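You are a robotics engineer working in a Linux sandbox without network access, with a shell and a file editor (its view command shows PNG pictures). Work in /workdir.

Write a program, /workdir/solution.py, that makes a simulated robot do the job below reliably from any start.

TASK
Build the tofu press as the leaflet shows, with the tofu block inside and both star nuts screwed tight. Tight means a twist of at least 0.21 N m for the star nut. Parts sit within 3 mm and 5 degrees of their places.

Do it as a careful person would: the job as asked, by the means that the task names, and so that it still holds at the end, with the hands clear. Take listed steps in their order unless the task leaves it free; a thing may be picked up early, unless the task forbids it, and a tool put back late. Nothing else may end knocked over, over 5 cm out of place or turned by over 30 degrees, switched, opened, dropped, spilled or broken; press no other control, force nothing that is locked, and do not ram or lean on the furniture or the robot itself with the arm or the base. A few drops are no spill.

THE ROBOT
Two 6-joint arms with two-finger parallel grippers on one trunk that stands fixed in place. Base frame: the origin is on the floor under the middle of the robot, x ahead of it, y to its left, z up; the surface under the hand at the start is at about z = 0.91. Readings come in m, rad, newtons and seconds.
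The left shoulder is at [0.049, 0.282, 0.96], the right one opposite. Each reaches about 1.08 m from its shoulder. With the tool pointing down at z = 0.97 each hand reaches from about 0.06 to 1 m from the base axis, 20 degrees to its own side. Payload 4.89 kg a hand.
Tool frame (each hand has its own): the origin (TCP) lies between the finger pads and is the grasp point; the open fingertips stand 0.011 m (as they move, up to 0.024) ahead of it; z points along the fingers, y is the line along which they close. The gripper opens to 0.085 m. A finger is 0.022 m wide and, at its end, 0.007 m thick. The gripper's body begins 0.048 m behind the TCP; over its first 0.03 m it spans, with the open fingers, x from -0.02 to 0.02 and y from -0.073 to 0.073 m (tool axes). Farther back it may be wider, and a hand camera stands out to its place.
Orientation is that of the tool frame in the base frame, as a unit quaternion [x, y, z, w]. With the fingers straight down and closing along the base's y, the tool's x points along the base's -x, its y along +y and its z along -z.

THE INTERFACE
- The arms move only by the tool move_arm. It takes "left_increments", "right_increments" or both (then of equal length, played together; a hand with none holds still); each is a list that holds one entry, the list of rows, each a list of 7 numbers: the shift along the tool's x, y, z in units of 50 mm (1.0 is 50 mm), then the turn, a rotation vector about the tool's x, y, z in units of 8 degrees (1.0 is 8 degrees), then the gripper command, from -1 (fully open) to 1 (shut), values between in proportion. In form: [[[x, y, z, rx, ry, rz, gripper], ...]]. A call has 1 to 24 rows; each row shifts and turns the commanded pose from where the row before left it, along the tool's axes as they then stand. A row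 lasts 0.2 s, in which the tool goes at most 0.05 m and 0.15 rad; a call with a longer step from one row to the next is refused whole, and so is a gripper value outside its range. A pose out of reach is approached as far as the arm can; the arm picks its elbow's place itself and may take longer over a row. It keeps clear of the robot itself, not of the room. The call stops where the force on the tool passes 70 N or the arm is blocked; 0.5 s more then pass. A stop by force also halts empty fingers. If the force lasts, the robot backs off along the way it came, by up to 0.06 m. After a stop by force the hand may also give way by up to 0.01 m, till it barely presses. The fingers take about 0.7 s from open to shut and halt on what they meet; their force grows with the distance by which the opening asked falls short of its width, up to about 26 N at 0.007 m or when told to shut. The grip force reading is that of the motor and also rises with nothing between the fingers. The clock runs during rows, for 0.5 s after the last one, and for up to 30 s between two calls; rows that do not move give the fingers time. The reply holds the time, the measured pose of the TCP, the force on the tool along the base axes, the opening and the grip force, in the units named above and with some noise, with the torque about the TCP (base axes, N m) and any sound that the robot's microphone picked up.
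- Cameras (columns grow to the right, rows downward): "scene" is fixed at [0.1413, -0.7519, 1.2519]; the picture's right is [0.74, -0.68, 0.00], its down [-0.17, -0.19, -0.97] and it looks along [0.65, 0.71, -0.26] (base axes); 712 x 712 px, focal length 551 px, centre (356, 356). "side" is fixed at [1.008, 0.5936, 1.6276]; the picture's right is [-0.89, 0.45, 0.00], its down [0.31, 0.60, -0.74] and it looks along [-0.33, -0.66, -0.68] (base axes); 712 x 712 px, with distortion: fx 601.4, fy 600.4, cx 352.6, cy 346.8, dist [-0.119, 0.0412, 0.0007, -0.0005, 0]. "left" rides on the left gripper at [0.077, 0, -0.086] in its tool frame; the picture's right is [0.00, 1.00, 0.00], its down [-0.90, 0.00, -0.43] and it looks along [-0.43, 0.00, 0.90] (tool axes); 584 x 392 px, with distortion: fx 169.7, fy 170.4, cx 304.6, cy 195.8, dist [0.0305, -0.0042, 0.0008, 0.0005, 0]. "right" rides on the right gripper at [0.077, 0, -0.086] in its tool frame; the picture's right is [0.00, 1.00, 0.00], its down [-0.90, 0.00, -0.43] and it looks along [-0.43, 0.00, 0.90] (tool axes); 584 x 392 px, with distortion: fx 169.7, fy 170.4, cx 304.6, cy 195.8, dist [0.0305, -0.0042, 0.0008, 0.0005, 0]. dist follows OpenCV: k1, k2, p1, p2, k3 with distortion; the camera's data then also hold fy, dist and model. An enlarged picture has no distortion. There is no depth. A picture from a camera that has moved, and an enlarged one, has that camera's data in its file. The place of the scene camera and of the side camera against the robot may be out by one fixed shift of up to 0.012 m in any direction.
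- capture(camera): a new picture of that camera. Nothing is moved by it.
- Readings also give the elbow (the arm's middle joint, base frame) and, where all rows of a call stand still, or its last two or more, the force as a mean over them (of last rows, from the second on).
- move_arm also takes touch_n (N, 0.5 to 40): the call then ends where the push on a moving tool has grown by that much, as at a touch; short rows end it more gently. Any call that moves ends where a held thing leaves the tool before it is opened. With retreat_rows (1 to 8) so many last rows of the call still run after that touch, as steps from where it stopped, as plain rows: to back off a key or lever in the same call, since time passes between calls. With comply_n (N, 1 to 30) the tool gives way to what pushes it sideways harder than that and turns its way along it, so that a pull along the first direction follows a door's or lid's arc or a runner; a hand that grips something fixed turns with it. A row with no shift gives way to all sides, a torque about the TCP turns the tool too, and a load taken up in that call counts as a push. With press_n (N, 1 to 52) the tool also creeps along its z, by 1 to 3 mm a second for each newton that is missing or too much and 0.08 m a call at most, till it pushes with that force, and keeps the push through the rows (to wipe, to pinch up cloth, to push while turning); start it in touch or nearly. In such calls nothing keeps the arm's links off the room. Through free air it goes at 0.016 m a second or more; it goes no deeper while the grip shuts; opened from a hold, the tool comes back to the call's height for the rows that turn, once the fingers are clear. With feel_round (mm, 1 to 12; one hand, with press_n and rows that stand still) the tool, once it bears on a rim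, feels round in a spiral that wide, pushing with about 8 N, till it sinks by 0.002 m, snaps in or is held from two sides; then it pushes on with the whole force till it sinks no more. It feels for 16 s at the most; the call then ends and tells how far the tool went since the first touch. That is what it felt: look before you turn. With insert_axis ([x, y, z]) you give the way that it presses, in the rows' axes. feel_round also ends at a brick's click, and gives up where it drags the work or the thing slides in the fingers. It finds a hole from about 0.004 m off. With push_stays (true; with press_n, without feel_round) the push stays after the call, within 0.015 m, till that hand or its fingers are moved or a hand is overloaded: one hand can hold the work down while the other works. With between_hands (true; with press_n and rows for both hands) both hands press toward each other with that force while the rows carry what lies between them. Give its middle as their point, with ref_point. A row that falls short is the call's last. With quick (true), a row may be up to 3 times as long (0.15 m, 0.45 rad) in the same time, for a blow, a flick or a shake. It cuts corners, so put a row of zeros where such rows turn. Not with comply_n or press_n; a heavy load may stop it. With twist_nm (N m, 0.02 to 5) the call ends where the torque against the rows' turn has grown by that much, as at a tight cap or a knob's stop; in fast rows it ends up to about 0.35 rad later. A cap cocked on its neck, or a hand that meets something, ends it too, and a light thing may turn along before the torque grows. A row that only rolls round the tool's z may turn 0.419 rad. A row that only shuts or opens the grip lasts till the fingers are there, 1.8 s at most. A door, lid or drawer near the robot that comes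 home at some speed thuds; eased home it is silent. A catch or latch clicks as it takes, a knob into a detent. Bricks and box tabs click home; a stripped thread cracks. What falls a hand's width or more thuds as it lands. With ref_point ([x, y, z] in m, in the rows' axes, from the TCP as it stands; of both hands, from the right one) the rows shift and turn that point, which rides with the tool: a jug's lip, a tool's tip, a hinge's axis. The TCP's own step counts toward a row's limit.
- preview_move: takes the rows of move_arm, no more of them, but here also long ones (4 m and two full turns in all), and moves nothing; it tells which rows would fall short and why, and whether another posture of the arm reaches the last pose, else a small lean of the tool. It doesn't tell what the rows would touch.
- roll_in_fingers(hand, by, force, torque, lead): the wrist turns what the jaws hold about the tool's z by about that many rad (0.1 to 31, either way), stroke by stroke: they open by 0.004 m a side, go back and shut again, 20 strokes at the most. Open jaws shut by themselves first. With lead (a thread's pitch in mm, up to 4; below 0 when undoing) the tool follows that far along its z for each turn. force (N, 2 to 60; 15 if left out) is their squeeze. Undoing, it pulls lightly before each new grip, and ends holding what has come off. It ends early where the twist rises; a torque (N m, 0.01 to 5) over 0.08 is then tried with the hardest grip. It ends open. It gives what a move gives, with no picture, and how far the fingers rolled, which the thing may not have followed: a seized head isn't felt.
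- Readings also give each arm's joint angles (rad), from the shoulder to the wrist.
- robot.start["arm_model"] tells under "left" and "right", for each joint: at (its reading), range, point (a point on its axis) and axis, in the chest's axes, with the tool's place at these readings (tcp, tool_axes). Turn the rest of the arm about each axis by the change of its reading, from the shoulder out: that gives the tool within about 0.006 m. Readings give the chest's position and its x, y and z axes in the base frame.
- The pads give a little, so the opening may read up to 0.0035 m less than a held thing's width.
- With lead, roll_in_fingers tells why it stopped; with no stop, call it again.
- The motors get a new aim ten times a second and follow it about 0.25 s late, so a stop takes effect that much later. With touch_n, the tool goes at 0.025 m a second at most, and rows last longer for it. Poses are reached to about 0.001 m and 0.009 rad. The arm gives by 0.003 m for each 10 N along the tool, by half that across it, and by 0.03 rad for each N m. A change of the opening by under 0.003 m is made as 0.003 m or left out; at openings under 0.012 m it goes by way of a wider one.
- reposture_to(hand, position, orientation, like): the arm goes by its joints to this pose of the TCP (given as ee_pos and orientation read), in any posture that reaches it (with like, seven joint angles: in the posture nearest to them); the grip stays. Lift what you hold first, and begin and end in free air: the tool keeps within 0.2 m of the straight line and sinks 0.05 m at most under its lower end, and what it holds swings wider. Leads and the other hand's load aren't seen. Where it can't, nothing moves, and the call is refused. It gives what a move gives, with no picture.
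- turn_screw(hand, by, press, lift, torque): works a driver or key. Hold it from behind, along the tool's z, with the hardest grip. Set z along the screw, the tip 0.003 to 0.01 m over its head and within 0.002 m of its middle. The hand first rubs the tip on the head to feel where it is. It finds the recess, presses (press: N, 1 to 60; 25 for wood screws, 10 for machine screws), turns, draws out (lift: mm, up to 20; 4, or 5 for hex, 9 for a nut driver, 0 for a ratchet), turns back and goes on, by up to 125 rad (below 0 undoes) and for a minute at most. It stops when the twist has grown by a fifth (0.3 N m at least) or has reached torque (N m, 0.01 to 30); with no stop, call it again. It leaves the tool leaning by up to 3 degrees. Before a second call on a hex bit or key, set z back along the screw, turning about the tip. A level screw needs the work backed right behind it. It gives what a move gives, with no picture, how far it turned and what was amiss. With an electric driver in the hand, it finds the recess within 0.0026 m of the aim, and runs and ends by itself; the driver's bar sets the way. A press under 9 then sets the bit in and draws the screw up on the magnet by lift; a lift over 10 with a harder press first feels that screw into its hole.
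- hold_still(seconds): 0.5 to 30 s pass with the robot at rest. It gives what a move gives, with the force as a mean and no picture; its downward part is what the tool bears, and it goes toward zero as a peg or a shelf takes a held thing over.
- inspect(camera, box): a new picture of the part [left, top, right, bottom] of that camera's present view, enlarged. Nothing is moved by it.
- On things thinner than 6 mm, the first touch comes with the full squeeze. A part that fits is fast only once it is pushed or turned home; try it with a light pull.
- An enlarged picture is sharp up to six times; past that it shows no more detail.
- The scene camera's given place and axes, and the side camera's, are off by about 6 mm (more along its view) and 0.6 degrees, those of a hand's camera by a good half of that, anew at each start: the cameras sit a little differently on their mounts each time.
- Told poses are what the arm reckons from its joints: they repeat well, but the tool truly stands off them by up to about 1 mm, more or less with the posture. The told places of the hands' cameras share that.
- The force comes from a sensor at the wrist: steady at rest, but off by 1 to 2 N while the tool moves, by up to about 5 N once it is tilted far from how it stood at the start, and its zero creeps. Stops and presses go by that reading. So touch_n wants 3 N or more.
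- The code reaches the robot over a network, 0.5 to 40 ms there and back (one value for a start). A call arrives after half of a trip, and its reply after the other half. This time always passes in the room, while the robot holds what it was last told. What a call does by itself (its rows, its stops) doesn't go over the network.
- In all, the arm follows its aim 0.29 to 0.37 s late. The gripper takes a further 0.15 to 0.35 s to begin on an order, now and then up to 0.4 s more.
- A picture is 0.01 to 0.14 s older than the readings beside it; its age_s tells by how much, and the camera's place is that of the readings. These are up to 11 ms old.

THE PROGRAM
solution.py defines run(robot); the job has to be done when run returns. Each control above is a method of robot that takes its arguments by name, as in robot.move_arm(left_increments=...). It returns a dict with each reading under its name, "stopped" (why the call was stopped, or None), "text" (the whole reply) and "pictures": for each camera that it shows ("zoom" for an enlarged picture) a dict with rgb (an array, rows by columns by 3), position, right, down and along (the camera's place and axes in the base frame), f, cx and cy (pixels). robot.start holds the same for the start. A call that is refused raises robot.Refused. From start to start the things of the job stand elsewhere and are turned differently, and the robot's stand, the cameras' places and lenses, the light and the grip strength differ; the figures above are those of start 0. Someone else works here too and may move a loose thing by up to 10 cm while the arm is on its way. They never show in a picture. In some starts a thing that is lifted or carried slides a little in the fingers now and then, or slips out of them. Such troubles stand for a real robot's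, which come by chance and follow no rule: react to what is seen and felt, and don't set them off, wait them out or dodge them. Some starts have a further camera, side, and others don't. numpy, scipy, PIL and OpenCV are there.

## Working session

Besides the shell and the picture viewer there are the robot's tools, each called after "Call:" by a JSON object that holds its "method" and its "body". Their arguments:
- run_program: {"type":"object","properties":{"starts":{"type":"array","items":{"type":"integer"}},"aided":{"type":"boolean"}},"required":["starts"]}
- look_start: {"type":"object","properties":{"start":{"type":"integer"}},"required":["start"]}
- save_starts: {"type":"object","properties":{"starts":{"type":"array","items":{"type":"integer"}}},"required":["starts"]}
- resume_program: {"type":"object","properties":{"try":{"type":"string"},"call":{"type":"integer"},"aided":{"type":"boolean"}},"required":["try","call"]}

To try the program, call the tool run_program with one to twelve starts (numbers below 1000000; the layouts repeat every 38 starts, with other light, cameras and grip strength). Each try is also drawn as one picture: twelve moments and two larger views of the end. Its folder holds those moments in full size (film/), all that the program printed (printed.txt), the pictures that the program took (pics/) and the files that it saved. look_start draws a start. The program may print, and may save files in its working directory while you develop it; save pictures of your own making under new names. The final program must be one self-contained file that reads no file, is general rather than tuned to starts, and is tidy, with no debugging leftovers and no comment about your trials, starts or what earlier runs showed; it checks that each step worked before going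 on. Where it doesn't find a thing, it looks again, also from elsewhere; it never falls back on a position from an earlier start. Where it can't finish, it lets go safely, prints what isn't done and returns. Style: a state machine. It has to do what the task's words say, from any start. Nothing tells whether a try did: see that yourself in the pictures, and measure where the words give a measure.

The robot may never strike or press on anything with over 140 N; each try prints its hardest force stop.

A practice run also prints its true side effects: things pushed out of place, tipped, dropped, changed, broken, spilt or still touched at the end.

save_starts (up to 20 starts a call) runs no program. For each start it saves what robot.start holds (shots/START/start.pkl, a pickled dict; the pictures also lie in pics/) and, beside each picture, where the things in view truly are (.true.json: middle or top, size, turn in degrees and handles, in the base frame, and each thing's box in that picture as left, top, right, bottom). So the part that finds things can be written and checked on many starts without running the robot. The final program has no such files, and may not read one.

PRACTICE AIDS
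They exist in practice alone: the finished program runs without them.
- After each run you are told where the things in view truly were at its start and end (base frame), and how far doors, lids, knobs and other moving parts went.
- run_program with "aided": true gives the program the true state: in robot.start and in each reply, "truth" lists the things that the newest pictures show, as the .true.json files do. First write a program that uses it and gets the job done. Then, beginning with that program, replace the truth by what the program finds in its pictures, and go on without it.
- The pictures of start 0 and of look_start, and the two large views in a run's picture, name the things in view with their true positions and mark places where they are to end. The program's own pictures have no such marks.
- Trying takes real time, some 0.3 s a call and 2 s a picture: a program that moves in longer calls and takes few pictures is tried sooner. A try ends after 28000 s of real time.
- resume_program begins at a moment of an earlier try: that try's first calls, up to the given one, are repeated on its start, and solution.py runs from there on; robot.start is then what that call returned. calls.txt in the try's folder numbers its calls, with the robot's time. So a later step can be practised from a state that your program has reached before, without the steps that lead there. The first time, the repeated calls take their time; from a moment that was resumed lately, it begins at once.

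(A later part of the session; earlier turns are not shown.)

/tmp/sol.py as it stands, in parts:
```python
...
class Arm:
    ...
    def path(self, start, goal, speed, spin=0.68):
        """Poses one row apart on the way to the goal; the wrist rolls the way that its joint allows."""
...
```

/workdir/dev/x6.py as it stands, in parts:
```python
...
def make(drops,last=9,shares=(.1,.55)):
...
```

```bash
cd /workdir; python dev/sumlog.py 041; grep -v "^\[[0-9]*\]      v" runs/041_start6/log.txt | sed -n '/INJECT/,$p' | cut -c1-220
```

```text
041_start3 0l {PULL} | 1l | 2l | 3r held0.13 {inj} {[114] carry: the short board is not seen in the fingers} {found 0.79  tilt 106  [ 1.37  1.17 -0.16] 106} {RESCUE} {HAND_OVER} | 4r x0 chk0.00 {[162] The press is built.}  end real 734 cpu 69
041_start4 0l held0.17 {inj} {[36] carry: the long board is not seen in the fingers} {found 0.70  tilt 16  [0.14 0.19 0.86] 16} {RESCUE} {HAND_OVER} | 1l x0 chk0.00 {[82] The press is built.}  end real 406 cpu 57
041_start5 0l | 1l held0.31 {inj} {[62] carry: the long board is not seen in the fingers} {found 0.81  tilt 16  [ 0.86 -0.65 -0.49] 16} | 2l x0 chk0.00 {[96] The press is built.}  end real 409 cpu 56
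041_start6 0l | 1l | 2r held0.19 {inj} {[81] carry: the short board is not seen in the fingers} {found 0.80  tilt 108  [1.2  0.68 0.51] 109} {DRAG} {found 0.74  tilt 89  [ 0.66  1.16 -0.06] 90} {DRAG} {found 0.76  tilt 88  [ 0.87  0.49 -0.94] 90} {RESCUE} {HAND_OVER} | 3r x0 chk0.00 {[151] The press is built.}  end real 792 cpu 125
041_start8 0r hand(-7,4,3°) held0.10 {PULL} {inj} {[45] carry: the long board is not seen in the fingers} {found 0.64  tilt 1  [-1.1   0.77 -0.18] 0} {RESCUE} {HAND_OVER} | 1r x0 chk0.00 {[88] The press is built.}  end real 465 cpu 69
041_start9 0r | 1r held0.24 {inj} {[54] carry: the long board is not seen in the fingers} {found 0.71  tilt 0  [-0.79  0.52 -0.42] 0} | 2r x0 chk0.00 {[87] The press is built.}  end real 399 cpu 57
[74] INJECT 0.34
[75]    ! move_arm None {'heard': 'thud'} lF [-0.9, 0.2, -0.3] gap 0.014
[77]      grip 0.0 gap 0.0 20.2
[77] == CARRY step 2 left sim 152.2 real 318 cpu 24
[81] PRINT carry: the short board is not seen in the fingers
[81] == RECOVER step 2 left sim 159.4 real 334 cpu 25
[82]      grip 6.0 gap 0.006 0.0
[83] == FIND step 2 left sim 163.4 real 339 cpu 25
[89]    search short board worth 0.80 at [0.932, 0.19, 0.922] tilt 108 truth short mould board [1.2  0.68 0.51] 109
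[89] == PLAN step 2 left sim 187.7 real 402 cpu 55
[89]    drag left [0. 0. 0.] lean 35
[89] == DRAG step 2 left sim 187.7 real 403 cpu 56
[92]    ! move_arm stopped in row 7 (left hand): the force on the tool changed by as much as was asked; the commanded pose now lies on the row's line, as far along as the tool got {} lF [-0.8, -1.2, 0.4] gap 0.0
[92]      feel True short [-8.15  4.66 13.93] F [-0.8 -1.2  0.4] M [ 0.11 -0.13  0.11]
[94] == FIND step 2 left sim 218.8 real 442 cpu 56
[101]    search short board worth 0.74 at [0.937, 0.186, 0.915] tilt 89 truth short mould board [ 0.66  1.16 -0.06] 90
[101] == PLAN step 2 left sim 243.9 real 509 cpu 88
[101]    drag left [-42.43 -42.43   0.  ] lean 35
[101] == DRAG step 2 left sim 243.9 real 510 cpu 88
[104]    ! move_arm stopped in row 8 (left hand): the force on the tool changed by as much as was asked; the commanded pose now lies on the row's line, as far along as the tool got {} lF [-0.8, -1.4, 0.1] gap 0.0
[104]      feel True short [-5.09  2.55 10.11] F [-0.8 -1.4  0.1] M [ 0.16 -0.13  0.19]
[106] == FIND step 2 left sim 279.3 real 553 cpu 88
[113]    search short board worth 0.76 at [0.896, 0.144, 0.916] tilt 88 truth short mould board [ 0.87  0.49 -0.94] 90
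[113] == PLAN step 2 left sim 305.2 real 619 cpu 122
[113]    rescue 20.2 left w50 tip[-42, -4, 25] z[0.0, -1.0, 0.0] c13.6 right w10 tip[3, 0, 36] z[-0.5, 0.0, -0.87] c5.6
[113] == RESCUE step 2 left sim 305.2 real 620 cpu 123
[118]      feel False short [-0.23  0.01 -0.86] F [-0.5  0.   0.2] M [ 0.03 -0.07  0.02]
[119]      grip 0.0 gap 0.05 24.5
[121] == HAND_OVER step 2 left sim 340.6 real 663 cpu 123
[128]      feel False short [-0.17 -0.37 -0.32] F [ 2.1 -0.4  1. ] M [-0.05  0.26  0.2 ]
[129]      grip 0.0 gap 0.01 24.8
[130]      grip 62.0 gap 0.062 0.1
[133] == CARRY step 2 right sim 371.1 real 727 cpu 123
[137]      part in seat [  4.57  18.86 139.24   0.07  -0.35  -0.04] in hand [-0.59  0.03 -0.14 -0.11 -0.27  0.28]
[137]      truth short mould board off [-0.22  0.45 -0.63] {'yaw': -44.0, 'tilt': 0} yaw believed 135.4
[137] == INSERT step 2 right sim 378.0 real 746 cpu 124
[139]      feel False short [ 0.07 -0.14  0.11] F [ 0.   1.8 -1.1] M [-0.28 -0.03 -0.05]
[141]      part in seat [-0.19 -0.01 53.42 -0.22 -0.05 -0.19] in hand [-1.11  0.34  0.1  -0.05 -0.21  0.18]
[141]      settle 0 calls, miss [[-0.02, 0.25, 0.13], [-0.26, 0.0, 0.03]]
[143]      feel False short [-0.95 -0.1   0.6 ] F [ 0.3  1.3 -1.1] M [-0.22  0.   -0.06]
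[145]      part in seat [ 0.66  0.26  1.04 -0.19 -0.09 -0.25] in hand [-1.04  0.32 -0.51  0.07 -0.16  0.41]
[146]      grip 16.0 gap 0.016 0.0
[147]      truth short mould board off [-0.83  0.17 -0.16] {'yaw': -44.0, 'tilt': 0} yaw believed 135.5
[147] == CHECK step 2 right sim 394.4 real 781 cpu 125
[149]      truth short mould board off [-0.92  0.03 -0.05] {'yaw': -44.0, 'tilt': 0} yaw believed 135.5
[149] == FINISH step 3 right sim 394.4 real 784 cpu 125
[151] PRINT The press is built.
[151] end real 792 cpu 125
```

View /workdir/runs/041_start6/film.png

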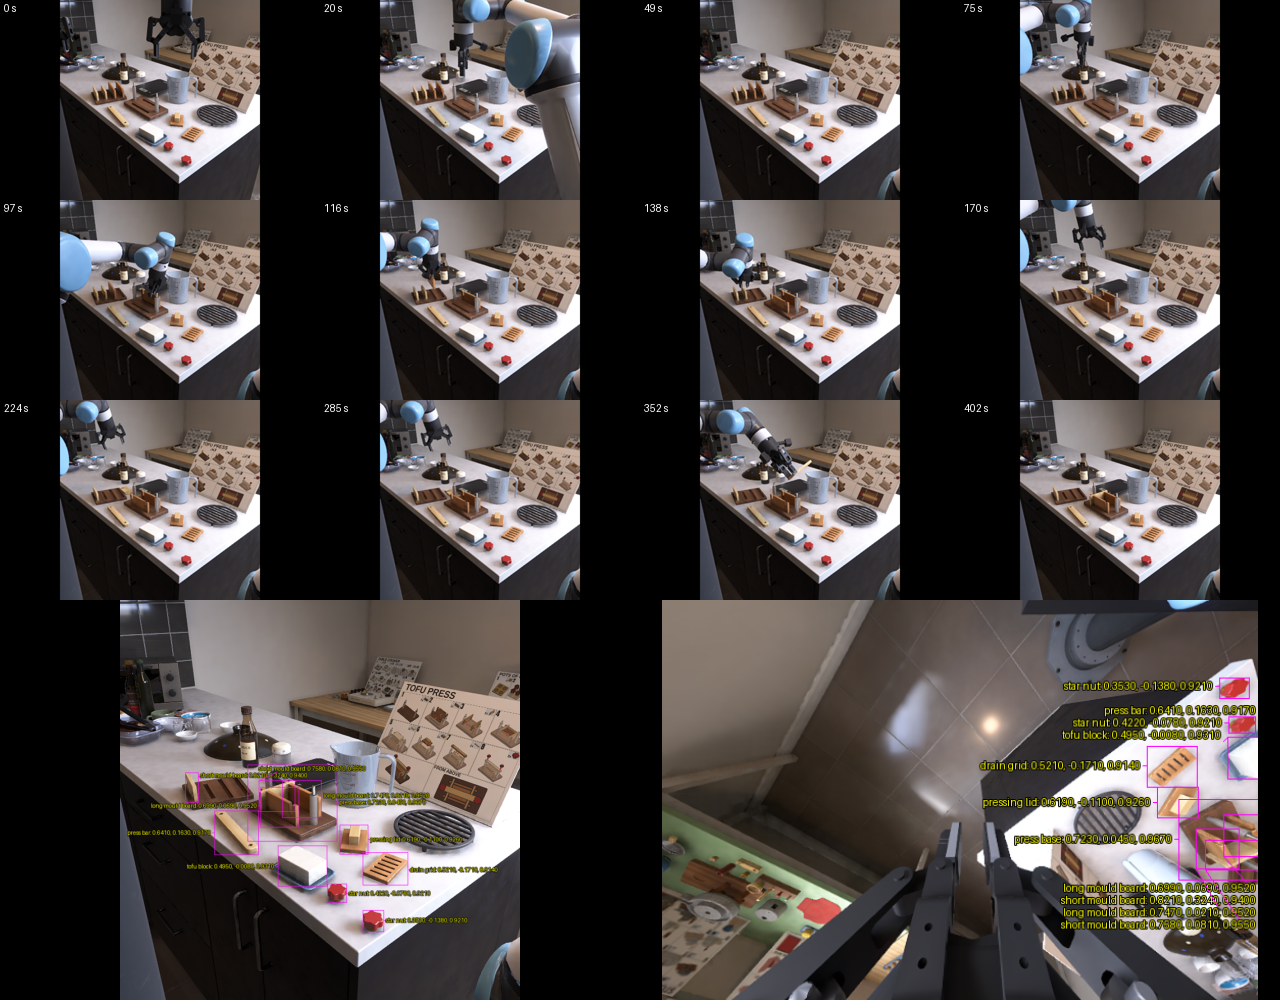

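```bash
cd /workdir; cat > solution.py <<'EOF'
import sys; sys.path.insert(0,'/workdir/dev')
from x6 import *
def run(robot): hooks.run(robot,make([(4,6,8),(5,7,9),(3,5,8),(4,7,9),(2,6,8),(5,6,9)][K%6],shares=(.1,.7)))
EOF
```

```text
(no output)
```

Call:
{"method": "run_program", "body": {"starts": [48,49,50,51,52,53,54,55,56,57,58,59], "aided": true}}

```text
start 48: the program ran to its end; ended at 3983 s after 905 calls; force stops 0; side effects: tp nut1 on the floor; picture: runs/042_start48/film.png
truly, at the start (base frame, m): press base middle [0.737, 0.009, 0.967], turned -133.0 degrees; long mould board middle [0.911, 0.189, 0.943], turned -156.0 degrees; short mould board middle [0.876, 0.269, 0.94], turned -156.0 degrees; long mould board middle [0.929, 0.149, 0.943], turned -156.0 degrees; short mould board middle [0.893, 0.229, 0.94], turned -156.0 degrees; drain grid middle [0.553, -0.254, 0.914], turned 95.0 degrees; tofu block middle [0.543, -0.074, 0.931], turned -137.0 degrees; pressing lid middle [0.605, -0.139, 0.926], turned -141.0 degrees; press bar middle [0.65, 0.085, 0.917], turned -125.0 degrees; star nut middle [0.409, -0.161, 0.921], turned 0.0 degrees; star nut middle [0.464, -0.191, 0.921], turned 146.0 degrees; tofu dish middle [0.543, -0.074, 0.915], turned -137.0 degrees
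truly, at the end (base frame, m): press base middle [0.737, 0.009, 0.967], turned -133.0 degrees; long mould board middle [0.712, 0.033, 0.952], turned -134.0 degrees; short mould board middle [0.702, -0.027, 0.955], turned 136.0 degrees; long mould board middle [0.761, -0.014, 0.952], turned -134.0 degrees; short mould board middle [0.771, 0.046, 0.955], turned 136.0 degrees; drain grid middle [0.736, 0.009, 0.934], turned -134.0 degrees; tofu block middle [0.736, 0.009, 0.955], turned -134.0 degrees; pressing lid middle [0.737, 0.009, 0.988], turned -134.0 degrees; press bar middle [0.736, 0.01, 1.011], turned -133.0 degrees; star nut middle [0.409, -0.161, 0.921], turned 0.0 degrees; star nut middle [0.24, -0.123, 0.013], turned 105.0 degrees
truly, parts that move: kitchen scale tare button slides from 0 (shut) to 2 (open) mm: -0 at the start, -0 to -0 on the way, -0 at the end; dial turns from 0 (shut) to 355 (open) degrees: 0 at the start, 0 to 0 on the way, 0 at the end
carry: the drain grid is not seen in the fingers
carry: stopped in row 15 (left hand): the held thing left the tool; the commanded pose is now the measured one
carry: the lid is not seen in the fingers
carry: the star nut is not seen in the fingers
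find: the star nut was not found
find: the star nut was not found
find: the star nut was not found
find: the star nut was not found
find: the star nut was not found
find: the star nut was not found
find: the star nut was not found
find: the star nut was not found
find: the star nut was not found
Not done: star nut, star nut

start 49: the program ran to its end; ended at 998 s after 364 calls; force stops 0; side effects: none; picture: runs/042_start49/film.png
truly, at the start (base frame, m): press base middle [0.665, 0.074, 0.967], turned -142.0 degrees; long mould board middle [0.816, 0.27, 0.943], turned -114.0 degrees; short mould board middle [0.736, 0.305, 0.94], turned -114.0 degrees; long mould board middle [0.857, 0.252, 0.943], turned -114.0 degrees; short mould board middle [0.776, 0.288, 0.94], turned -114.0 degrees; drain grid middle [0.456, -0.182, 0.914], turned -26.0 degrees; tofu block middle [0.448, 0.015, 0.931], turned -131.0 degrees; pressing lid middle [0.517, -0.077, 0.926], turned 42.0 degrees; press bar middle [0.588, 0.176, 0.917], turned -127.0 degrees; star nut middle [0.368, -0.046, 0.921], turned -134.0 degrees; star nut middle [0.347, -0.101, 0.921], turned 154.0 degrees; tofu dish middle [0.448, 0.015, 0.915], turned -131.0 degrees; board rack middle [0.796, 0.279, 0.916], turned -114.0 degrees; trivet middle [0.636, -0.254, 0.919], turned -135.0 degrees
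truly, at the end (base frame, m): press base middle [0.664, 0.075, 0.967], turned -141.0 degrees; long mould board middle [0.643, 0.102, 0.952], turned -141.0 degrees; short mould board middle [0.625, 0.044, 0.955], turned 129.0 degrees; long mould board middle [0.686, 0.048, 0.952], turned -141.0 degrees; short mould board middle [0.704, 0.107, 0.955], turned 129.0 degrees; drain grid middle [0.666, 0.075, 0.934], turned 39.0 degrees; tofu block middle [0.667, 0.073, 0.955], turned -141.0 degrees; pressing lid middle [0.665, 0.075, 0.988], turned 39.0 degrees; press bar middle [0.664, 0.075, 1.011], turned -142.0 degrees; star nut middle [0.731, 0.129, 1.029], turned -67.0 degrees; star nut middle [0.597, 0.021, 1.029], turned -128.0 degrees
truly, parts that move: kitchen scale tare button slides from 0 (shut) to 2 (open) mm: -0 at the start, -0 to -0 on the way, -0 at the end; dial turns from 0 (shut) to 355 (open) degrees: 0 at the start, 0 to 0 on the way, 0 at the end
carry: the tofu is not seen in the fingers
check: the tofu does not sit in its place
carry: the bar is not seen in the fingers
carry: the star nut is not seen in the fingers
The press is built.

start 50: the program ran to its end; ended at 964 s after 357 calls; force stops 0; side effects: none; picture: runs/042_start50/film.png
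truly, at the start (base frame, m): press base middle [0.716, 0.088, 0.967], turned 44.0 degrees; long mould board middle [0.867, 0.289, 0.943], turned -138.0 degrees; short mould board middle [0.809, 0.354, 0.94], turned -138.0 degrees; long mould board middle [0.897, 0.256, 0.943], turned -138.0 degrees; short mould board middle [0.838, 0.321, 0.94], turned -138.0 degrees; drain grid middle [0.514, -0.151, 0.914], turned 64.0 degrees; tofu block middle [0.49, 0.059, 0.931], turned -141.0 degrees; pressing lid middle [0.608, -0.06, 0.926], turned -55.0 degrees; press bar middle [0.66, 0.212, 0.917], turned -148.0 degrees; star nut middle [0.423, -0.023, 0.921], turned -43.0 degrees; star nut middle [0.446, -0.099, 0.921], turned -80.0 degrees; tofu dish middle [0.49, 0.059, 0.915], turned -141.0 degrees
truly, at the end (base frame, m): press base middle [0.716, 0.088, 0.967], turned 44.0 degrees; long mould board middle [0.693, 0.113, 0.952], turned -136.0 degrees; short mould board middle [0.68, 0.054, 0.955], turned -46.0 degrees; long mould board middle [0.74, 0.064, 0.952], turned -136.0 degrees; short mould board middle [0.753, 0.123, 0.955], turned 134.0 degrees; drain grid middle [0.717, 0.089, 0.934], turned 44.0 degrees; tofu block middle [0.716, 0.088, 0.955], turned -136.0 degrees; pressing lid middle [0.717, 0.088, 0.988], turned 44.0 degrees; press bar middle [0.717, 0.089, 1.011], turned -136.0 degrees; star nut middle [0.654, 0.029, 1.029], turned 2.0 degrees; star nut middle [0.779, 0.147, 1.029], turned -3.0 degrees
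truly, parts that move: kitchen scale tare button slides from 0 (shut) to 2 (open) mm: -0 at the start, -0 to -0 on the way, -0 at the end
carry: the short board is not seen in the fingers
carry: the tofu is not seen in the fingers
fetch: stopped in row 5 (left hand): the held thing left the tool; the commanded pose is now the measured one
carry: the star nut is not seen in the fingers
The press is built.

start 51: the program ran to its end; ended at 889 s after 333 calls; force stops 0; side effects: none; picture: runs/042_start51/film.png
truly, at the start (base frame, m): press base middle [0.713, 0.085, 0.967], turned -136.0 degrees; long mould board middle [0.913, 0.264, 0.943], turned -149.0 degrees; short mould board middle [0.867, 0.339, 0.94], turned -149.0 degrees; long mould board middle [0.936, 0.227, 0.943], turned -149.0 degrees; short mould board middle [0.89, 0.302, 0.94], turned -149.0 degrees; drain grid middle [0.549, -0.112, 0.914], turned -43.0 degrees; tofu block middle [0.534, 0.011, 0.931], turned -135.0 degrees; pressing lid middle [0.629, -0.071, 0.926], turned -135.0 degrees; press bar middle [0.664, 0.19, 0.917], turned -136.0 degrees; star nut middle [0.508, -0.177, 0.921], turned -87.0 degrees; star nut middle [0.428, -0.116, 0.921], turned 131.0 degrees; tofu dish middle [0.534, 0.011, 0.915], turned -135.0 degrees; trivet middle [0.707, -0.255, 0.919], turned -135.0 degrees
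truly, at the end (base frame, m): press base middle [0.712, 0.086, 0.967], turned -137.0 degrees; long mould board middle [0.689, 0.111, 0.952], turned -137.0 degrees; short mould board middle [0.675, 0.052, 0.955], turned 133.0 degrees; long mould board middle [0.735, 0.061, 0.952], turned -137.0 degrees; short mould board middle [0.749, 0.121, 0.955], turned 133.0 degrees; drain grid middle [0.712, 0.085, 0.934], turned 43.0 degrees; tofu block middle [0.714, 0.085, 0.955], turned -137.0 degrees; pressing lid middle [0.712, 0.086, 0.988], turned -137.0 degrees; press bar middle [0.712, 0.086, 1.011], turned -137.0 degrees; star nut middle [0.775, 0.145, 1.029], turned 0.0 degrees; star nut middle [0.65, 0.027, 1.029], turned 176.0 degrees
truly, parts that move: kitchen scale tare button slides from 0 (shut) to 2 (open) mm: -0 at the start, -0 to -0 on the way, -0 at the end
carry: the drain grid is not seen in the fingers
carry: the bar is not seen in the fingers
carry: the star nut is not seen in the fingers
The press is built.

start 52: the program ran to its end; ended at 896 s after 372 calls; force stops 0; side effects: none; picture: runs/042_start52/film.png
truly, at the start (base frame, m): press base middle [0.772, -0.039, 0.967], turned -127.0 degrees; long mould board middle [0.952, 0.182, 0.943], turned -116.0 degrees; short mould board middle [0.872, 0.221, 0.94], turned -116.0 degrees; long mould board middle [0.991, 0.163, 0.943], turned -116.0 degrees; short mould board middle [0.912, 0.202, 0.94], turned -116.0 degrees; drain grid middle [0.579, -0.266, 0.914], turned 1.0 degrees; tofu block middle [0.569, -0.095, 0.931], turned -135.0 degrees; pressing lid middle [0.662, -0.171, 0.926], turned -30.0 degrees; press bar middle [0.701, 0.083, 0.917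], turned 47.0 degrees; star nut middle [0.466, -0.167, 0.921], turned -106.0 degrees; star nut middle [0.459, -0.245, 0.921], turned -22.0 degrees; tofu dish middle [0.569, -0.095, 0.915], turned -135.0 degrees; trivet middle [0.743, -0.36, 0.919], turned -135.0 degrees; measuring jug middle [0.905, -0.198, 0.982], turned -105.0 degrees
truly, at the end (base frame, m): press base middle [0.768, -0.03, 0.967], turned -130.0 degrees; long mould board middle [0.794, -0.052, 0.952], turned -130.0 degrees; short mould board middle [0.736, -0.068, 0.955], turned 140.0 degrees; long mould board middle [0.742, -0.008, 0.952], turned -130.0 degrees; short mould board middle [0.801, 0.009, 0.955], turned 140.0 degrees; drain grid middle [0.768, -0.03, 0.934], turned 50.0 degrees; tofu block middle [0.768, -0.029, 0.955], turned -130.0 degrees; pressing lid middle [0.768, -0.03, 0.988], turned 50.0 degrees; press bar middle [0.768, -0.03, 1.011], turned 50.0 degrees; star nut middle [0.466, -0.167, 0.921], turned -106.0 degrees; star nut middle [0.459, -0.245, 0.921], turned -22.0 degrees
truly, parts that move: kitchen scale tare button slides from 0 (shut) to 2 (open) mm: -0 at the start, -0 to -0 on the way, -0 at the end
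carry: the short board is not seen in the fingers
carry: the lid is not seen in the fingers
plan: no way to take the star nut
plan: no way to take the star nut
plan: no way to take the star nut
plan: no way to take the star nut
plan: no way to take the star nut
plan: no way to take the star nut
plan: no way to take the star nut
plan: no way to take the star nut
plan: no way to take the star nut
plan: no way to take the star nut
Not done: star nut, star nut

start 53: the program ran to its end; ended at 1071 s after 374 calls; force stops 0; side effects: tp tofu broken; picture: runs/042_start53/film.png
truly, at the start (base frame, m): press base middle [0.777, -0.095, 0.967], turned -138.0 degrees; long mould board middle [0.917, 0.086, 0.943], turned -148.0 degrees; short mould board middle [0.871, 0.161, 0.94], turned -148.0 degrees; long mould board middle [0.94, 0.049, 0.943], turned -148.0 degrees; short mould board middle [0.894, 0.124, 0.94], turned -148.0 degrees; drain grid middle [0.553, -0.349, 0.914], turned -138.0 degrees; tofu block middle [0.563, -0.163, 0.931], turned -129.0 degrees; pressing lid middle [0.686, -0.252, 0.926], turned 107.0 degrees; press bar middle [0.693, -0.029, 0.917], turned -142.0 degrees; star nut middle [0.447, -0.232, 0.921], turned 75.0 degrees; star nut middle [0.52, -0.282, 0.921], turned -53.0 degrees; tofu dish middle [0.563, -0.163, 0.915], turned -129.0 degrees; trivet middle [0.743, -0.431, 0.919], turned -135.0 degrees; measuring jug middle [0.905, -0.269, 0.982], turned -105.0 degrees
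truly, at the end (base frame, m): press base middle [0.749, -0.111, 0.967], turned -140.0 degrees; long mould board middle [0.728, -0.084, 0.952], turned -140.0 degrees; short mould board middle [0.712, -0.143, 0.955], turned 130.0 degrees; long mould board middle [0.772, -0.136, 0.952], turned -140.0 degrees; short mould board middle [0.788, -0.077, 0.955], turned 130.0 degrees; drain grid middle [0.75, -0.11, 0.934], turned -141.0 degrees; tofu block middle [0.753, -0.109, 0.955], turned -139.0 degrees; pressing lid middle [0.752, -0.11, 0.988], turned 40.0 degrees; press bar middle [0.749, -0.111, 1.011], turned -140.0 degrees; star nut middle [0.684, -0.166, 1.029], turned 119.0 degrees; star nut middle [0.815, -0.055, 1.029], turned -1.0 degrees
truly, parts that move: kitchen scale tare button slides from 0 (shut) to 2 (open) mm: -0 at the start, -0 to -0 on the way, -0 at the end
carry: the tofu is not seen in the fingers
fetch: the tofu gave way in the fingers
check: the tofu does not sit in its place
carry: the lid is not seen in the fingers
carry: the star nut is not seen in the fingers
The press is built.

start 54: the program ran to its end; ended at 752 s after 215 calls; force stops 0; side effects: none; picture: runs/042_start54/film.png
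truly, at the start (base frame, m): press base middle [0.668, -0.013, 0.967], turned -134.0 degrees; long mould board middle [0.82, 0.195, 0.943], turned -145.0 degrees; short mould board middle [0.769, 0.267, 0.94], turned -145.0 degrees; long mould board middle [0.845, 0.159, 0.943], turned -145.0 degrees; short mould board middle [0.794, 0.231, 0.94], turned -145.0 degrees; drain grid middle [0.471, -0.246, 0.914], turned 60.0 degrees; tofu block middle [0.468, -0.105, 0.931], turned -139.0 degrees; pressing lid middle [0.554, -0.176, 0.926], turned 130.0 degrees; press bar middle [0.572, 0.109, 0.917], turned -135.0 degrees; star nut middle [0.351, -0.105, 0.921], turned -114.0 degrees; star nut middle [0.368, -0.194, 0.921], turned 169.0 degrees; tofu dish middle [0.468, -0.105, 0.915], turned -139.0 degrees; trivet middle [0.636, -0.325, 0.919], turned -135.0 degrees; measuring jug middle [0.799, -0.162, 0.982], turned -105.0 degrees; board rack middle [0.807, 0.213, 0.916], turned -145.0 degrees
truly, at the end (base frame, m): press base middle [0.668, -0.013, 0.967], turned -134.0 degrees; long mould board middle [0.644, 0.011, 0.952], turned -134.0 degrees; short mould board middle [0.769, 0.267, 0.94], turned -145.0 degrees; long mould board middle [0.693, -0.036, 0.952], turned -134.0 degrees; short mould board middle [0.826, 0.075, 0.915], turned 52.0 degrees; drain grid middle [0.471, -0.246, 0.914], turned 60.0 degrees; tofu block middle [0.468, -0.105, 0.931], turned -139.0 degrees; pressing lid middle [0.554, -0.176, 0.926], turned 130.0 degrees; press bar middle [0.572, 0.109, 0.917], turned -135.0 degrees; star nut middle [0.351, -0.105, 0.921], turned -114.0 degrees; star nut middle [0.368, -0.194, 0.921], turned 169.0 degrees
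truly, parts that move: kitchen scale tare button slides from 0 (shut) to 2 (open) mm: -0 at the start, -0 to -0 on the way, -0 at the end
carry: stopped in row 6 (left hand): the held thing left the tool; the commanded pose is now the measured one
rescue: the fingers met something on the way to the short board
rescue: the fingers met something on the way to the short board
rescue: the fingers met something on the way to the short board
rescue: the fingers met something on the way to the short board
rescue: the fingers met something on the way to the short board
rescue: the fingers met something on the way to the short board
rescue: the fingers met something on the way to the short board
rescue: the fingers met something on the way to the short board
rescue: the fingers met something on the way to the short board
Not done: short board, short board, drain grid, tofu, lid, bar, star nut, star nut

start 55: the program ran to its end; ended at 901 s after 335 calls; force stops 0; side effects: none; picture: runs/042_start55/film.png
truly, at the start (base frame, m): press base middle [0.725, -0.089, 0.967], turned -128.0 degrees; long mould board middle [0.892, 0.071, 0.943], turned -134.0 degrees; short mould board middle [0.828, 0.132, 0.94], turned -134.0 degrees; long mould board middle [0.923, 0.041, 0.943], turned -134.0 degrees; short mould board middle [0.86, 0.102, 0.94], turned -134.0 degrees; drain grid middle [0.5, -0.357, 0.914], turned 5.0 degrees; tofu block middle [0.47, -0.168, 0.931], turned -134.0 degrees; pressing lid middle [0.621, -0.218, 0.926], turned -32.0 degrees; press bar middle [0.616, -0.02, 0.917], turned -126.0 degrees; star nut middle [0.564, -0.284, 0.921], turned -16.0 degrees; star nut middle [0.387, -0.256, 0.921], turned -141.0 degrees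; tofu dish middle [0.47, -0.168, 0.915], turned -134.0 degrees; trivet middle [0.672, -0.431, 0.919], turned -135.0 degrees; measuring jug middle [0.834, -0.269, 0.982], turned -105.0 degrees; board rack middle [0.876, 0.087, 0.916], turned -134.0 degrees; kitchen scale tare button middle [0.883, -0.098, 0.929], slid to -0.0 (shut 0.0, open 0.002)
truly, at the end (base frame, m): press base middle [0.723, -0.089, 0.967], turned -128.0 degrees; long mould board middle [0.696, -0.068, 0.952], turned -128.0 degrees; short mould board middle [0.691, -0.129, 0.955], turned 142.0 degrees; long mould board middle [0.749, -0.11, 0.952], turned -128.0 degrees; short mould board middle [0.753, -0.049, 0.955], turned 142.0 degrees; drain grid middle [0.722, -0.088, 0.934], turned 52.0 degrees; tofu block middle [0.722, -0.089, 0.955], turned -129.0 degrees; pressing lid middle [0.722, -0.088, 0.988], turned 52.0 degrees; press bar middle [0.722, -0.089, 1.011], turned -128.0 degrees; star nut middle [0.776, -0.021, 1.029], turned 74.0 degrees; star nut middle [0.67, -0.157, 1.029], turned -108.0 degrees
truly, parts that move: kitchen scale tare button slides from 0 (shut) to 2 (open) mm: -0 at the start, -0 to -0 on the way, -0 at the end
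carry: the tofu is not seen in the fingers
carry: the bar is not seen in the fingers
carry: the star nut is not seen in the fingers
The press is built.

start 56: the program ran to its end; ended at 1224 s after 451 calls; force stops 0; side effects: none; picture: runs/042_start56/film.png
truly, at the start (base frame, m): press base middle [0.767, 0.056, 0.967], turned -132.0 degrees; long mould board middle [0.938, 0.243, 0.943], turned -109.0 degrees; short mould board middle [0.855, 0.271, 0.94], turned -109.0 degrees; long mould board middle [0.98, 0.229, 0.943], turned -109.0 degrees; short mould board middle [0.896, 0.257, 0.94], turned -109.0 degrees; drain grid middle [0.59, -0.243, 0.914], turned -144.0 degrees; tofu block middle [0.586, -0.051, 0.931], turned -143.0 degrees; pressing lid middle [0.668, -0.116, 0.926], turned -139.0 degrees; press bar middle [0.692, 0.117, 0.917], turned -136.0 degrees; star nut middle [0.492, -0.113, 0.921], turned -156.0 degrees; star nut middle [0.403, -0.105, 0.921], turned 81.0 degrees; tofu dish middle [0.586, -0.051, 0.915], turned -143.0 degrees; trivet middle [0.742, -0.29, 0.919], turned -135.0 degrees
truly, at the end (base frame, m): press base middle [0.767, 0.057, 0.967], turned -131.0 degrees; long mould board middle [0.741, 0.079, 0.952], turned -131.0 degrees; short mould board middle [0.733, 0.018, 0.955], turned 139.0 degrees; long mould board middle [0.792, 0.034, 0.952], turned -131.0 degrees; short mould board middle [0.8, 0.095, 0.955], turned 139.0 degrees; drain grid middle [0.767, 0.057, 0.934], turned -131.0 degrees; tofu block middle [0.766, 0.057, 0.955], turned -131.0 degrees; pressing lid middle [0.766, 0.057, 0.988], turned -131.0 degrees; press bar middle [0.767, 0.057, 1.011], turned -131.0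 degrees; star nut middle [0.823, 0.122, 1.029], turned -111.0 degrees; star nut middle [0.711, -0.009, 1.029], turned 128.0 degrees
truly, parts that move: kitchen scale tare button slides from 0 (shut) to 2 (open) mm: -0 at the start, -0 to -0 on the way, -0 at the end
survey: not found: rack
survey: not found: rack
survey: not found: rack
carry: the short board is not seen in the fingers
carry: the tofu is not seen in the fingers
carry: the star nut is not seen in the fingers
The press is built.

start 57: the program ran to its end; ended at 1033 s after 368 calls; force stops 0; side effects: none; picture: runs/042_start57/film.png
truly, at the start (base frame, m): press base middle [0.745, 0.145, 0.967], turned -146.0 degrees; long mould board middle [0.902, 0.316, 0.943], turned -144.0 degrees; short mould board middle [0.851, 0.387, 0.94], turned -144.0 degrees; long mould board middle [0.928, 0.28, 0.943], turned -144.0 degrees; short mould board middle [0.877, 0.352, 0.94], turned -144.0 degrees; drain grid middle [0.525, -0.151, 0.914], turned -41.0 degrees; tofu block middle [0.538, 0.086, 0.931], turned -135.0 degrees; pressing lid middle [0.588, -0.028, 0.926], turned 127.0 degrees; press bar middle [0.662, 0.251, 0.917], turned -138.0 degrees; star nut middle [0.456, 0.033, 0.921], turned 8.0 degrees; star nut middle [0.477, -0.084, 0.921], turned 128.0 degrees; tofu dish middle [0.538, 0.086, 0.915], turned -135.0 degrees; trivet middle [0.707, -0.184, 0.919], turned -135.0 degrees
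truly, at the end (base frame, m): press base middle [0.743, 0.146, 0.967], turned -146.0 degrees; long mould board middle [0.724, 0.175, 0.952], turned -146.0 degrees; short mould board middle [0.702, 0.119, 0.955], turned 124.0 degrees; long mould board middle [0.763, 0.119, 0.952], turned -146.0 degrees; short mould board middle [0.785, 0.176, 0.955], turned 124.0 degrees; drain grid middle [0.744, 0.148, 0.934], turned 34.0 degrees; tofu block middle [0.744, 0.147, 0.955], turned -146.0 degrees; pressing lid middle [0.744, 0.147, 0.988], turned -145.0 degrees; press bar middle [0.744, 0.147, 1.011], turned -146.0 degrees; star nut middle [0.672, 0.098, 1.029], turned 50.0 degrees; star nut middle [0.814, 0.195, 1.029], turned -129.0 degrees
truly, parts that move: kitchen scale tare button slides from 0 (shut) to 2 (open) mm: -0 at the start, -0 to -0 on the way, -0 at the end
carry: the drain grid is not seen in the fingers
fetch: the fingers met something on the way to the drain grid
carry: the bar is not seen in the fingers
carry: the star nut is not seen in the fingers
The press is built.

start 58: the program ran to its end; ended at 1239 s after 401 calls; force stops 1, the hardest at 70 N; side effects: none; picture: runs/042_start58/film.png
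truly, at the start (base frame, m): press base middle [0.759, -0.047, 0.967], turned -132.0 degrees; long mould board middle [0.932, 0.125, 0.943], turned -146.0 degrees; short mould board middle [0.883, 0.198, 0.94], turned -146.0 degrees; long mould board middle [0.957, 0.089, 0.943], turned -146.0 degrees; short mould board middle [0.907, 0.161, 0.94], turned -146.0 degrees; drain grid middle [0.546, -0.307, 0.914], turned -154.0 degrees; tofu block middle [0.542, -0.112, 0.931], turned -134.0 degrees; pressing lid middle [0.643, -0.21, 0.926], turned -15.0 degrees; press bar middle [0.683, 0.058, 0.917], turned -145.0 degrees; star nut middle [0.482, -0.234, 0.921], turned -127.0 degrees; star nut middle [0.394, -0.248, 0.921], turned 159.0 degrees; tofu dish middle [0.542, -0.112, 0.915], turned -134.0 degrees
truly, at the end (base frame, m): press base middle [0.759, -0.047, 0.967], turned -132.0 degrees; long mould board middle [0.734, -0.024, 0.952], turned -132.0 degrees; short mould board middle [0.725, -0.084, 0.955], turned 138.0 degrees; long mould board middle [0.784, -0.069, 0.952], turned -132.0 degrees; short mould board middle [0.793, -0.009, 0.955], turned -42.0 degrees; drain grid middle [0.759, -0.047, 0.934], turned -133.0 degrees; tofu block middle [0.758, -0.047, 0.955], turned -132.0 degrees; pressing lid middle [0.41, -0.209, 0.928], turned -166.0 degrees; press bar middle [0.683, 0.058, 0.917], turned -145.0 degrees; star nut middle [0.484, -0.247, 0.921], turned -149.0 degrees; star nut middle [0.392, -0.249, 0.921], turned 170.0 degrees
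truly, parts that move: kitchen scale tare button slides from 0 (shut) to 2 (open) mm: -0 at the start, -0 to -0 on the way, -0 at the end; dial turns from 0 (shut) to 355 (open) degrees: 0 at the start, 0 to 0 on the way, 0 at the end
carry: the short board is not seen in the fingers
rescue: stopped in row 4 (left hand): the held thing left the tool; the commanded pose is now the measured one
carry: the lid is not seen in the fingers
fetch: the lid is not where it was
fetch: the lid is not where it was
rescue: the lid is not where it was
rescue: stopped in row 19 (right hand): the force on the tool passed its limit at 70 N (the readings are from after the stop); the commanded pose is now the measured one
rescue: the lid is not where it was
rescue: the lid is not where it was
rescue: the lid is not where it was
rescue: the lid is not where it was
rescue: the lid is not where it was
Not done: lid, bar, star nut, star nut

start 59: the program ran to its end; ended at 2915 s after 757 calls; force stops 0; side effects: none; picture: runs/042_start59/film.png
truly, at the start (base frame, m): press base middle [0.808, 0.113, 0.967], turned -133.0 degrees; long mould board middle [0.924, 0.285, 0.943], turned -135.0 degrees; short mould board middle [0.863, 0.348, 0.94], turned -135.0 degrees; long mould board middle [0.955, 0.254, 0.943], turned -135.0 degrees; short mould board middle [0.894, 0.316, 0.94], turned -135.0 degrees; drain grid middle [0.565, -0.117, 0.914], turned 154.0 degrees; tofu block middle [0.57, 0.057, 0.931], turned -134.0 degrees; pressing lid middle [0.664, -0.081, 0.926], turned 140.0 degrees; press bar middle [0.709, 0.203, 0.917], turned -145.0 degrees; star nut middle [0.696, 0.002, 0.921], turned 155.0 degrees; star nut middle [0.521, -0.036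, 0.921], turned 145.0 degrees; tofu dish middle [0.57, 0.057, 0.915], turned -134.0 degrees
truly, at the end (base frame, m): press base middle [0.81, 0.114, 0.967], turned -133.0 degrees; long mould board middle [0.785, 0.137, 0.952], turned -133.0 degrees; short mould board middle [0.775, 0.077, 0.955], turned 137.0 degrees; long mould board middle [0.834, 0.091, 0.952], turned -133.0 degrees; short mould board middle [0.843, 0.151, 0.955], turned 137.0 degrees; drain grid middle [0.809, 0.114, 0.934], turned -133.0 degrees; tofu block middle [0.809, 0.114, 0.955], turned -133.0 degrees; pressing lid middle [0.809, 0.114, 0.988], turned -133.0 degrees; press bar middle [0.809, 0.113, 1.011], turned -133.0 degrees; star nut middle [0.706, 0.005, 0.923], turned 152.0 degrees; star nut middle [0.868, 0.176, 1.029], turned -111.0 degrees
truly, parts that move: kitchen scale tare button slides from 0 (shut) to 2 (open) mm: -0 at the start, -0 to -0 on the way, -0 at the end
carry: the tofu is not seen in the fingers
carry: the lid is not seen in the fingers
fetch: the star nut is not where it was
Not done: star nut
```

```bash
cd /workdir; python dev/sumlog.py 042 | sed 's/{\[[0-9]*\] /{/g; s/is not seen in the fingers/NS/g; s/; the commanded pose is now the measured one//g' | cut -c1-1300
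```

```text
042_start48 0l hand(-4,10,-0°) | 1l | 2l hand(-2,11,2°) | 3l hand(1,4,4°) | 4r held0.36 {inj} {carry: the drain grid NS} {found 0.77  tilt 0  [-0.09  0.31 -1.18] 0} {carry: stopped in row 15 (left hand): the held thing left the tool; } {found 0.71  tilt 38  [ 0.63 -0.09 -1.33] 38} {RESCUE} {HAND_OVER} {SET_DOWN} {found 0.75  tilt 1  [-0.53 -0.43 -1.2 ] 0} | 5r | 6l held0.32 {inj} {carry: the lid NS} {found 0.77  tilt 1  [-0.44  0.16 -0.3 ] 0} | 7l | 8r x0 held0.28 chk0.00 {inj} {carry: the star nut NS} {found 0.00  tilt 0  [-55.5   29.36  -0.5 ] 0} {found 0.00  tilt 1  [-53.41  29.17  -1.78] 0} {found 0.00  tilt 0  [-55.5   29.36  -0.5 ] 0} {found 0.00  tilt 0  [-55.5   29.36  -0.5 ] 0} {found 0.00  tilt 3  [-56.01  28.35   2.56] 0} {found 0.00  tilt 0  [-55.5   29.36  -0.5 ] 0} {found 0.49  tilt 123  [ 69.48   6.25 118.54] 0} {found 0.00  tilt 2  [-56.7   27.22  -1.04] 0} {found 0.00  tilt 3  [-58.79  31.18  -0.98] 0} {found 0.00  tilt 3  [-59.09  26.38  -2.32] 0} {find: the star nut was not found} {found 0.00  tilt 0  [-55.5   29.36  -0.5 ] 0} {found 0.00  tilt 0  [-57.61  32.9   -0.92] 0} {found 0.00  tilt 0  [-55.5   29.36  -0.5 ] 0} {found 0.00  tilt 0  [-55.5   29.36  -0.5 ] 0} {found 0.00  tilt 2  [-53.33  28.37  -1.25] 0} {found 0.00  tilt 0  [-55.5   29.36  -0.5 ] 0} {fo
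042_start49 0l | 1l | 2l | 3l | 4l | 5l held0.18 chk0.53 {inj} {carry: the tofu NS} {found 0.58  tilt 2  [-0.03 -0.76 -1.75] 0} {check: the tofu does not sit in its place} {found 0.76  tilt 1  [ 0.8  -0.13 -1.13] 0} | 6l hand(0,5,0°) | 7l held0.15 {inj} {carry: the bar NS} {found 0.70  tilt 2  [ 0.25 -0.94  1.46] 0} | 8l hand(1,2,-1°) | 9l held0.26 {inj} {carry: the star nut NS} {found 0.00  tilt 0  [ 1.22  0.49 -0.5 ] 0} {found 0.70  tilt 1  [ 1.1   0.51 -0.7 ] 0} | [364] The press is built.  end real 2122 cpu 191
042_start50 0l | 1l | 2l | 3r held0.01 {inj} {carry: the short board NS} {found 0.68  tilt 92  [0.4  0.24 0.86] 91} {RESCUE} {HAND_OVER} | 4r | 5l held0.20 {inj} {carry: the tofu NS} {found 0.64  tilt 5  [0.62 0.89 0.37] 0} {fetch: stopped in row 5 (left hand): the held thing left the tool; } | 6l | 7l | 8l held0.28 {inj} {carry: the star nut NS} {found 0.00  tilt 0  [57.9 45.6 -0.5] 0} {found 0.70  tilt 6  [ 0.49 -0.86  0.56] 0} | 9l | [357] The press is built.  end real 2150 cpu 162
042_start51 0l | 1l | 2l | 3l | 4l held0.08 {inj} {carry: the drain grid NS} {found 0.69  tilt 28  [ 0.19  0.14 -0.47] 28} | 5l chk0.51 | 6l | 7l held0.11 {inj} {carry: the bar NS} {found 0.70  tilt 3  [-0.83 -0.66 -0.65] 0} | 8l | 9l held0.15 {inj} {carry: the star nut NS} {found 0.54  tilt 1  [ 0.04 -0.37 -1.33] 0} | [333] The press is built.  end real 1920 cpu 135
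042_start52 0l {PULL} | 1l | 2r hand(-0,-2,0°) held0.13 {inj} {carry: the short board NS} {found 0.81  tilt 89  [ 2.3  -0.05 -1.61] 90} {RESCUE} {HAND_OVER} | 3l hand(0,-2,-0°) {PULL} | 4l | 5l | 6l held0.14 {inj} {carry: the lid NS} {found 0.76  tilt 1  [ 1.61 -0.01  1.4 ] 0} | 7l | 8l x0 chk0.00 {plan: no way to take the star nut} {found 0.80  tilt 6  [ 0.26 -0.05 -0.67] 0} {plan: no way to take the star nut} {found 0.80  tilt 5  [ 0.3  -0.11 -0.78] 0} {plan: no way to take the star nut} {found 0.80  tilt 5  [ 0.5  -0.08 -0.63] 0} {plan: no way to take the star nut} {found 0.79  tilt 5  [ 0.5  -0.08 -1.13] 0} {plan: no way to take the star nut} {found 0.80  tilt 5  [ 0.37 -0.22 -0.73] 0} {plan: no way to take the star nut} {found 0.80  tilt 5  [ 0.45  0.1  -0.8 ] 0} {plan: no way to take the star nut} {found 0.81  tilt 5  [ 0.33 -0.27 -0.81] 0} {plan: no way to take the star nut} {found 0.80  tilt 5  [ 0.16  0.03 -0.25] 0} {plan: no way to take the star nut} {found 0.79  tilt 5  [ 0.59 -0.18 -0.74] 0} {plan: no way to take the star nut} {GIVE_UP} {Not done: star nut, star nut}  end real 1977 cpu 327
042_start53 0r | 1l | 2l | 3l | 4r | 5r held0.27 {inj} {carry: the tofu NS} {found 0.67  tilt 1  [-1.64 -1.62 -1.63] 0} {fetch: the tofu gave way in the fingers} {found 0.66  tilt 0  [-2.32 -0.73 -0.28] 0} {check: the tofu does not sit in its place} {found 0.73  tilt 2  [ 0.39 -2.31 -1.08] 0} | 6r held0.25 {inj} {carry: the lid NS} {found 0.72  tilt 0  [-0.87 -1.04 -0.45] 0} | 7r | 8r {PULL} | 9r held0.42 {inj} {carry: the star nut NS} {found 0.00  tilt 0  [-2.52  0.46 -0.5 ] 0} {found 0.80  tilt 2  [-0.89 -0.98 -0.84] 0} | [374] The press is built.  end real 2287 cpu 217
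042_start54 0l | 1l | 2r x0 chk0.00 {carry: stopped in row 6 (left hand): the held thing left the tool; } {found 0.79  tilt 90  [ 0.26 -1.14 -0.29] 90} {RESCUE} {rescue: the fingers met something on the way to the short board} {found 0.74  tilt 90  [-0.92 -0.62  0.55] 90} {RESCUE} {rescue: the fingers met something on the way to the short board} {found 0.72  tilt 90  [-0.79 -0.58  0.24] 90} {RESCUE} {rescue: the fingers met something on the way to the short board} {found 0.77  tilt 90  [ 0.34 -1.21 -0.1 ] 90} {RESCUE} {rescue: the fingers met something on the way to the short board} {found 0.73  tilt 90  [-0.72 -0.71  0.35] 90} {RESCUE} {rescue: the fingers met something on the way to the short board} {found 0.74  tilt 90  [-0.73 -0.51  0.33] 90} {RESCUE} {rescue: the fingers met something on the way to the short board} {found 0.74  tilt 90  [-0.82 -0.63  0.4 ] 90} {RESCUE} {rescue: the fingers met something on the way to the short board} {found 0.76  tilt 90  [-0.74 -0.65  0.53] 90} {RESCUE} {rescue: the fingers met something on the way to the short board} {found 0.75  tilt 90  [-0.73 -0.73  0.27] 90} {RESCUE} {rescue: the fingers met something on the way to the short board} {GIVE_UP} {Not done: short board, short board, drain grid, tofu, lid, bar, star nut, star nut}  end real 
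042_start55 0r | 1r | 2r | 3r | 4r | 5r hand(2,1,-2°) held0.20 {inj} {carry: the tofu NS} {found 0.71  tilt 15  [ 0.4  -0.95 -1.55] 15} | 6r | 7r held0.21 {inj} {carry: the bar NS} {found 0.74  tilt 1  [ 0.14 -0.59 -0.82] 0} | 8r | 9r held0.30 {inj} {carry: the star nut NS} {found 0.00  tilt 0  [ 1.52  1.27 -0.5 ] 0} {found 0.75  tilt 2  [ 0.74 -0.81 -1.42] 0} | [335] The press is built.  end real 2045 cpu 157
042_start56 0l {survey: not found: rack} {survey: not found: rack} {survey: not found: rack} {PULL} | 1l | 2l | 3r hand(0,-3,-0°) held0.15 {inj} {carry: the short board NS} {found 0.70  tilt 83  [-0.78 -0.06 -1.45] 82} {RESCUE} {HAND_OVER} | 4r | 5l held0.22 {inj} {carry: the tofu NS} {found 0.70  tilt 1  [-0.44 -0.77 -1.69] 0} | 6l | 7l | 8l held0.25 {inj} {carry: the star nut NS} {found 0.77  tilt 2  [ 0.05 -0.36  0.18] 0} {RESCUE} {SET_DOWN} {found 0.73  tilt 2  [-0.45 -0.94 -0.45] 0} | 9l w0.54 | [451] The press is built.  end real 2635 cpu 222
042_start57 0l | 1l | 2l | 3l | 4l held0.17 {inj} {carry: the drain grid NS} {found 0.74  tilt 14  [-0.26  0.51  0.95] 166} {fetch: the fingers met something on the way to the drain grid} {found 0.76  tilt 15  [-0.38  0.11 -0.49] 166} {RESCUE} {SET_DOWN} {found 0.80  tilt 0  [-0.83 -0.03 -0.08] 180} | 5l | 6l | 7l held0.33 {inj} {carry: the bar NS} {found 0.75  tilt 0  [-0.63 -0.18 -0.59] 0} | 8l | 9l held0.25 {inj} {carry: the star nut NS} {found 0.71  tilt 1  [-1.23 -0.78 -0.07] 0} | [368] The press is built.  end real 2188 cpu 199
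042_start58 0l hand(-5,10,-4°) {PULL} | 1l | 2l held0.10 {inj} {carry: the short board NS} {found 0.65  tilt 89  [ 1.86  1.29 -2.59] 90} {RESCUE} {rescue: stopped in row 4 (left hand): the held thing left the tool; } {found 0.61  tilt 94  [ 0.43  0.93 -2.34] 90} {RESCUE} {HAND_OVER} | 3l | 4l | 5l | 6r x0 held0.13 chk0.00 {inj} {carry: the lid NS} {found 0.52  tilt 5  [  0.82   0.22 -23.76] 0} {fetch: the lid is not where it was} {found 0.54  tilt 12  [ 26.56 -50.71 -16.5 ] 0} {fetch: the lid is not where it was} {found 0.43  tilt 4  [  0.58   0.25 -18.  ] 0} {found 0.41  tilt 147  [-213.38  125.03   -8.85] 0} {found 0.58  tilt 82  [-3.92  3.37 39.55] 0} {RESCUE} {rescue: the lid is not where it was} {found 0.42  tilt 78  [-8.45  6.4  53.12] 0} {found 0.38  tilt 45  [-216.13  111.07  -35.77] 0} {found 0.46  tilt 82  [-6.64 -0.38 44.8 ] 0} {found 0.50  tilt 0  [  1.17   1.05 -19.87] 0} {found 0.35  tilt 125  [  9.92  -3.27 -55.01] 0} {found 0.49  tilt 5  [  0.83   1.49 -21.54] 0} {found 0.67  tilt 104  [-146.33  132.66  -23.72] 0} {RESCUE} {rescue: stopped in row 19 (right hand): the force on the tool passed its limit at 70 N (the readings are} {found 0.63  tilt 78  [110.69  33.06 105.97] 0} {RESCUE} {rescue: the lid is not where it was} {found 0.58  tilt 80  [111.34  31.92 105.02
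042_start59 0l | 1l | 2l | 3l | 4l | 5l held0.26 {inj} {carry: the tofu NS} {found 0.59  tilt 1  [-0.31  1.69 -2.85] 0} | 6l held0.26 {inj} {carry: the lid NS} {found 0.74  tilt 63  [ 0.89  1.73 -0.29] 63} {DRAG} {found 0.62  tilt 82  [-0.42  0.86 -1.75] 82} {RESCUE} {HAND_OVER} {SET_DOWN} {found 0.78  tilt 0  [-1.09  1.13  0.18] 0} | 7l | 8l {fetch: the star nut is not where it was} {found 0.72  tilt 64  [0.38 2.64 1.03] 60} {DRAG} {found 0.70  tilt 64  [0.61 2.49 0.49] 60} {DRAG} {found 0.72  tilt 64  [0.39 2.59 0.94] 60} {DRAG} {found 0.72  tilt 64  [0.52 2.63 0.52] 60} {DRAG} {found 0.72  tilt 64  [0.52 2.53 1.02] 60} | 9l x0 chk0.00 {DRAG} {found 0.71  tilt 64  [0.57 2.72 0.52] 60} {DRAG} {found 0.71  tilt 63  [0.33 2.65 1.22] 60} {DRAG} {found 0.70  tilt 64  [0.66 2.57 0.22] 60} {DRAG} {found 0.70  tilt 64  [0.54 2.63 0.56] 60} {DRAG} {found 0.70  tilt 64  [0.48 2.58 0.54] 60} {DRAG} {found 0.71  tilt 64  [0.57 2.5  0.83] 60} {DRAG} {found 0.70  tilt 64  [0.52 2.63 0.86] 60} {DRAG} {found 0.71  tilt 63  [0.37 2.62 0.93] 60} {DRAG} {found 0.70  tilt 64  [0.42 2.49 0.33] 60} {DRAG} {found 0.72  tilt 64  [0.62 2.73 0.69] 60} {DRAG} {found 0.71  tilt 64  [0.6  2.63 0.73] 60} {DRAG} {found 0.72  tilt 64  [0.35 2.68 0.96] 60} {DRAG} {found 0.70  tilt 64  [0.53 2.59 0.79] 60} {DRA
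```

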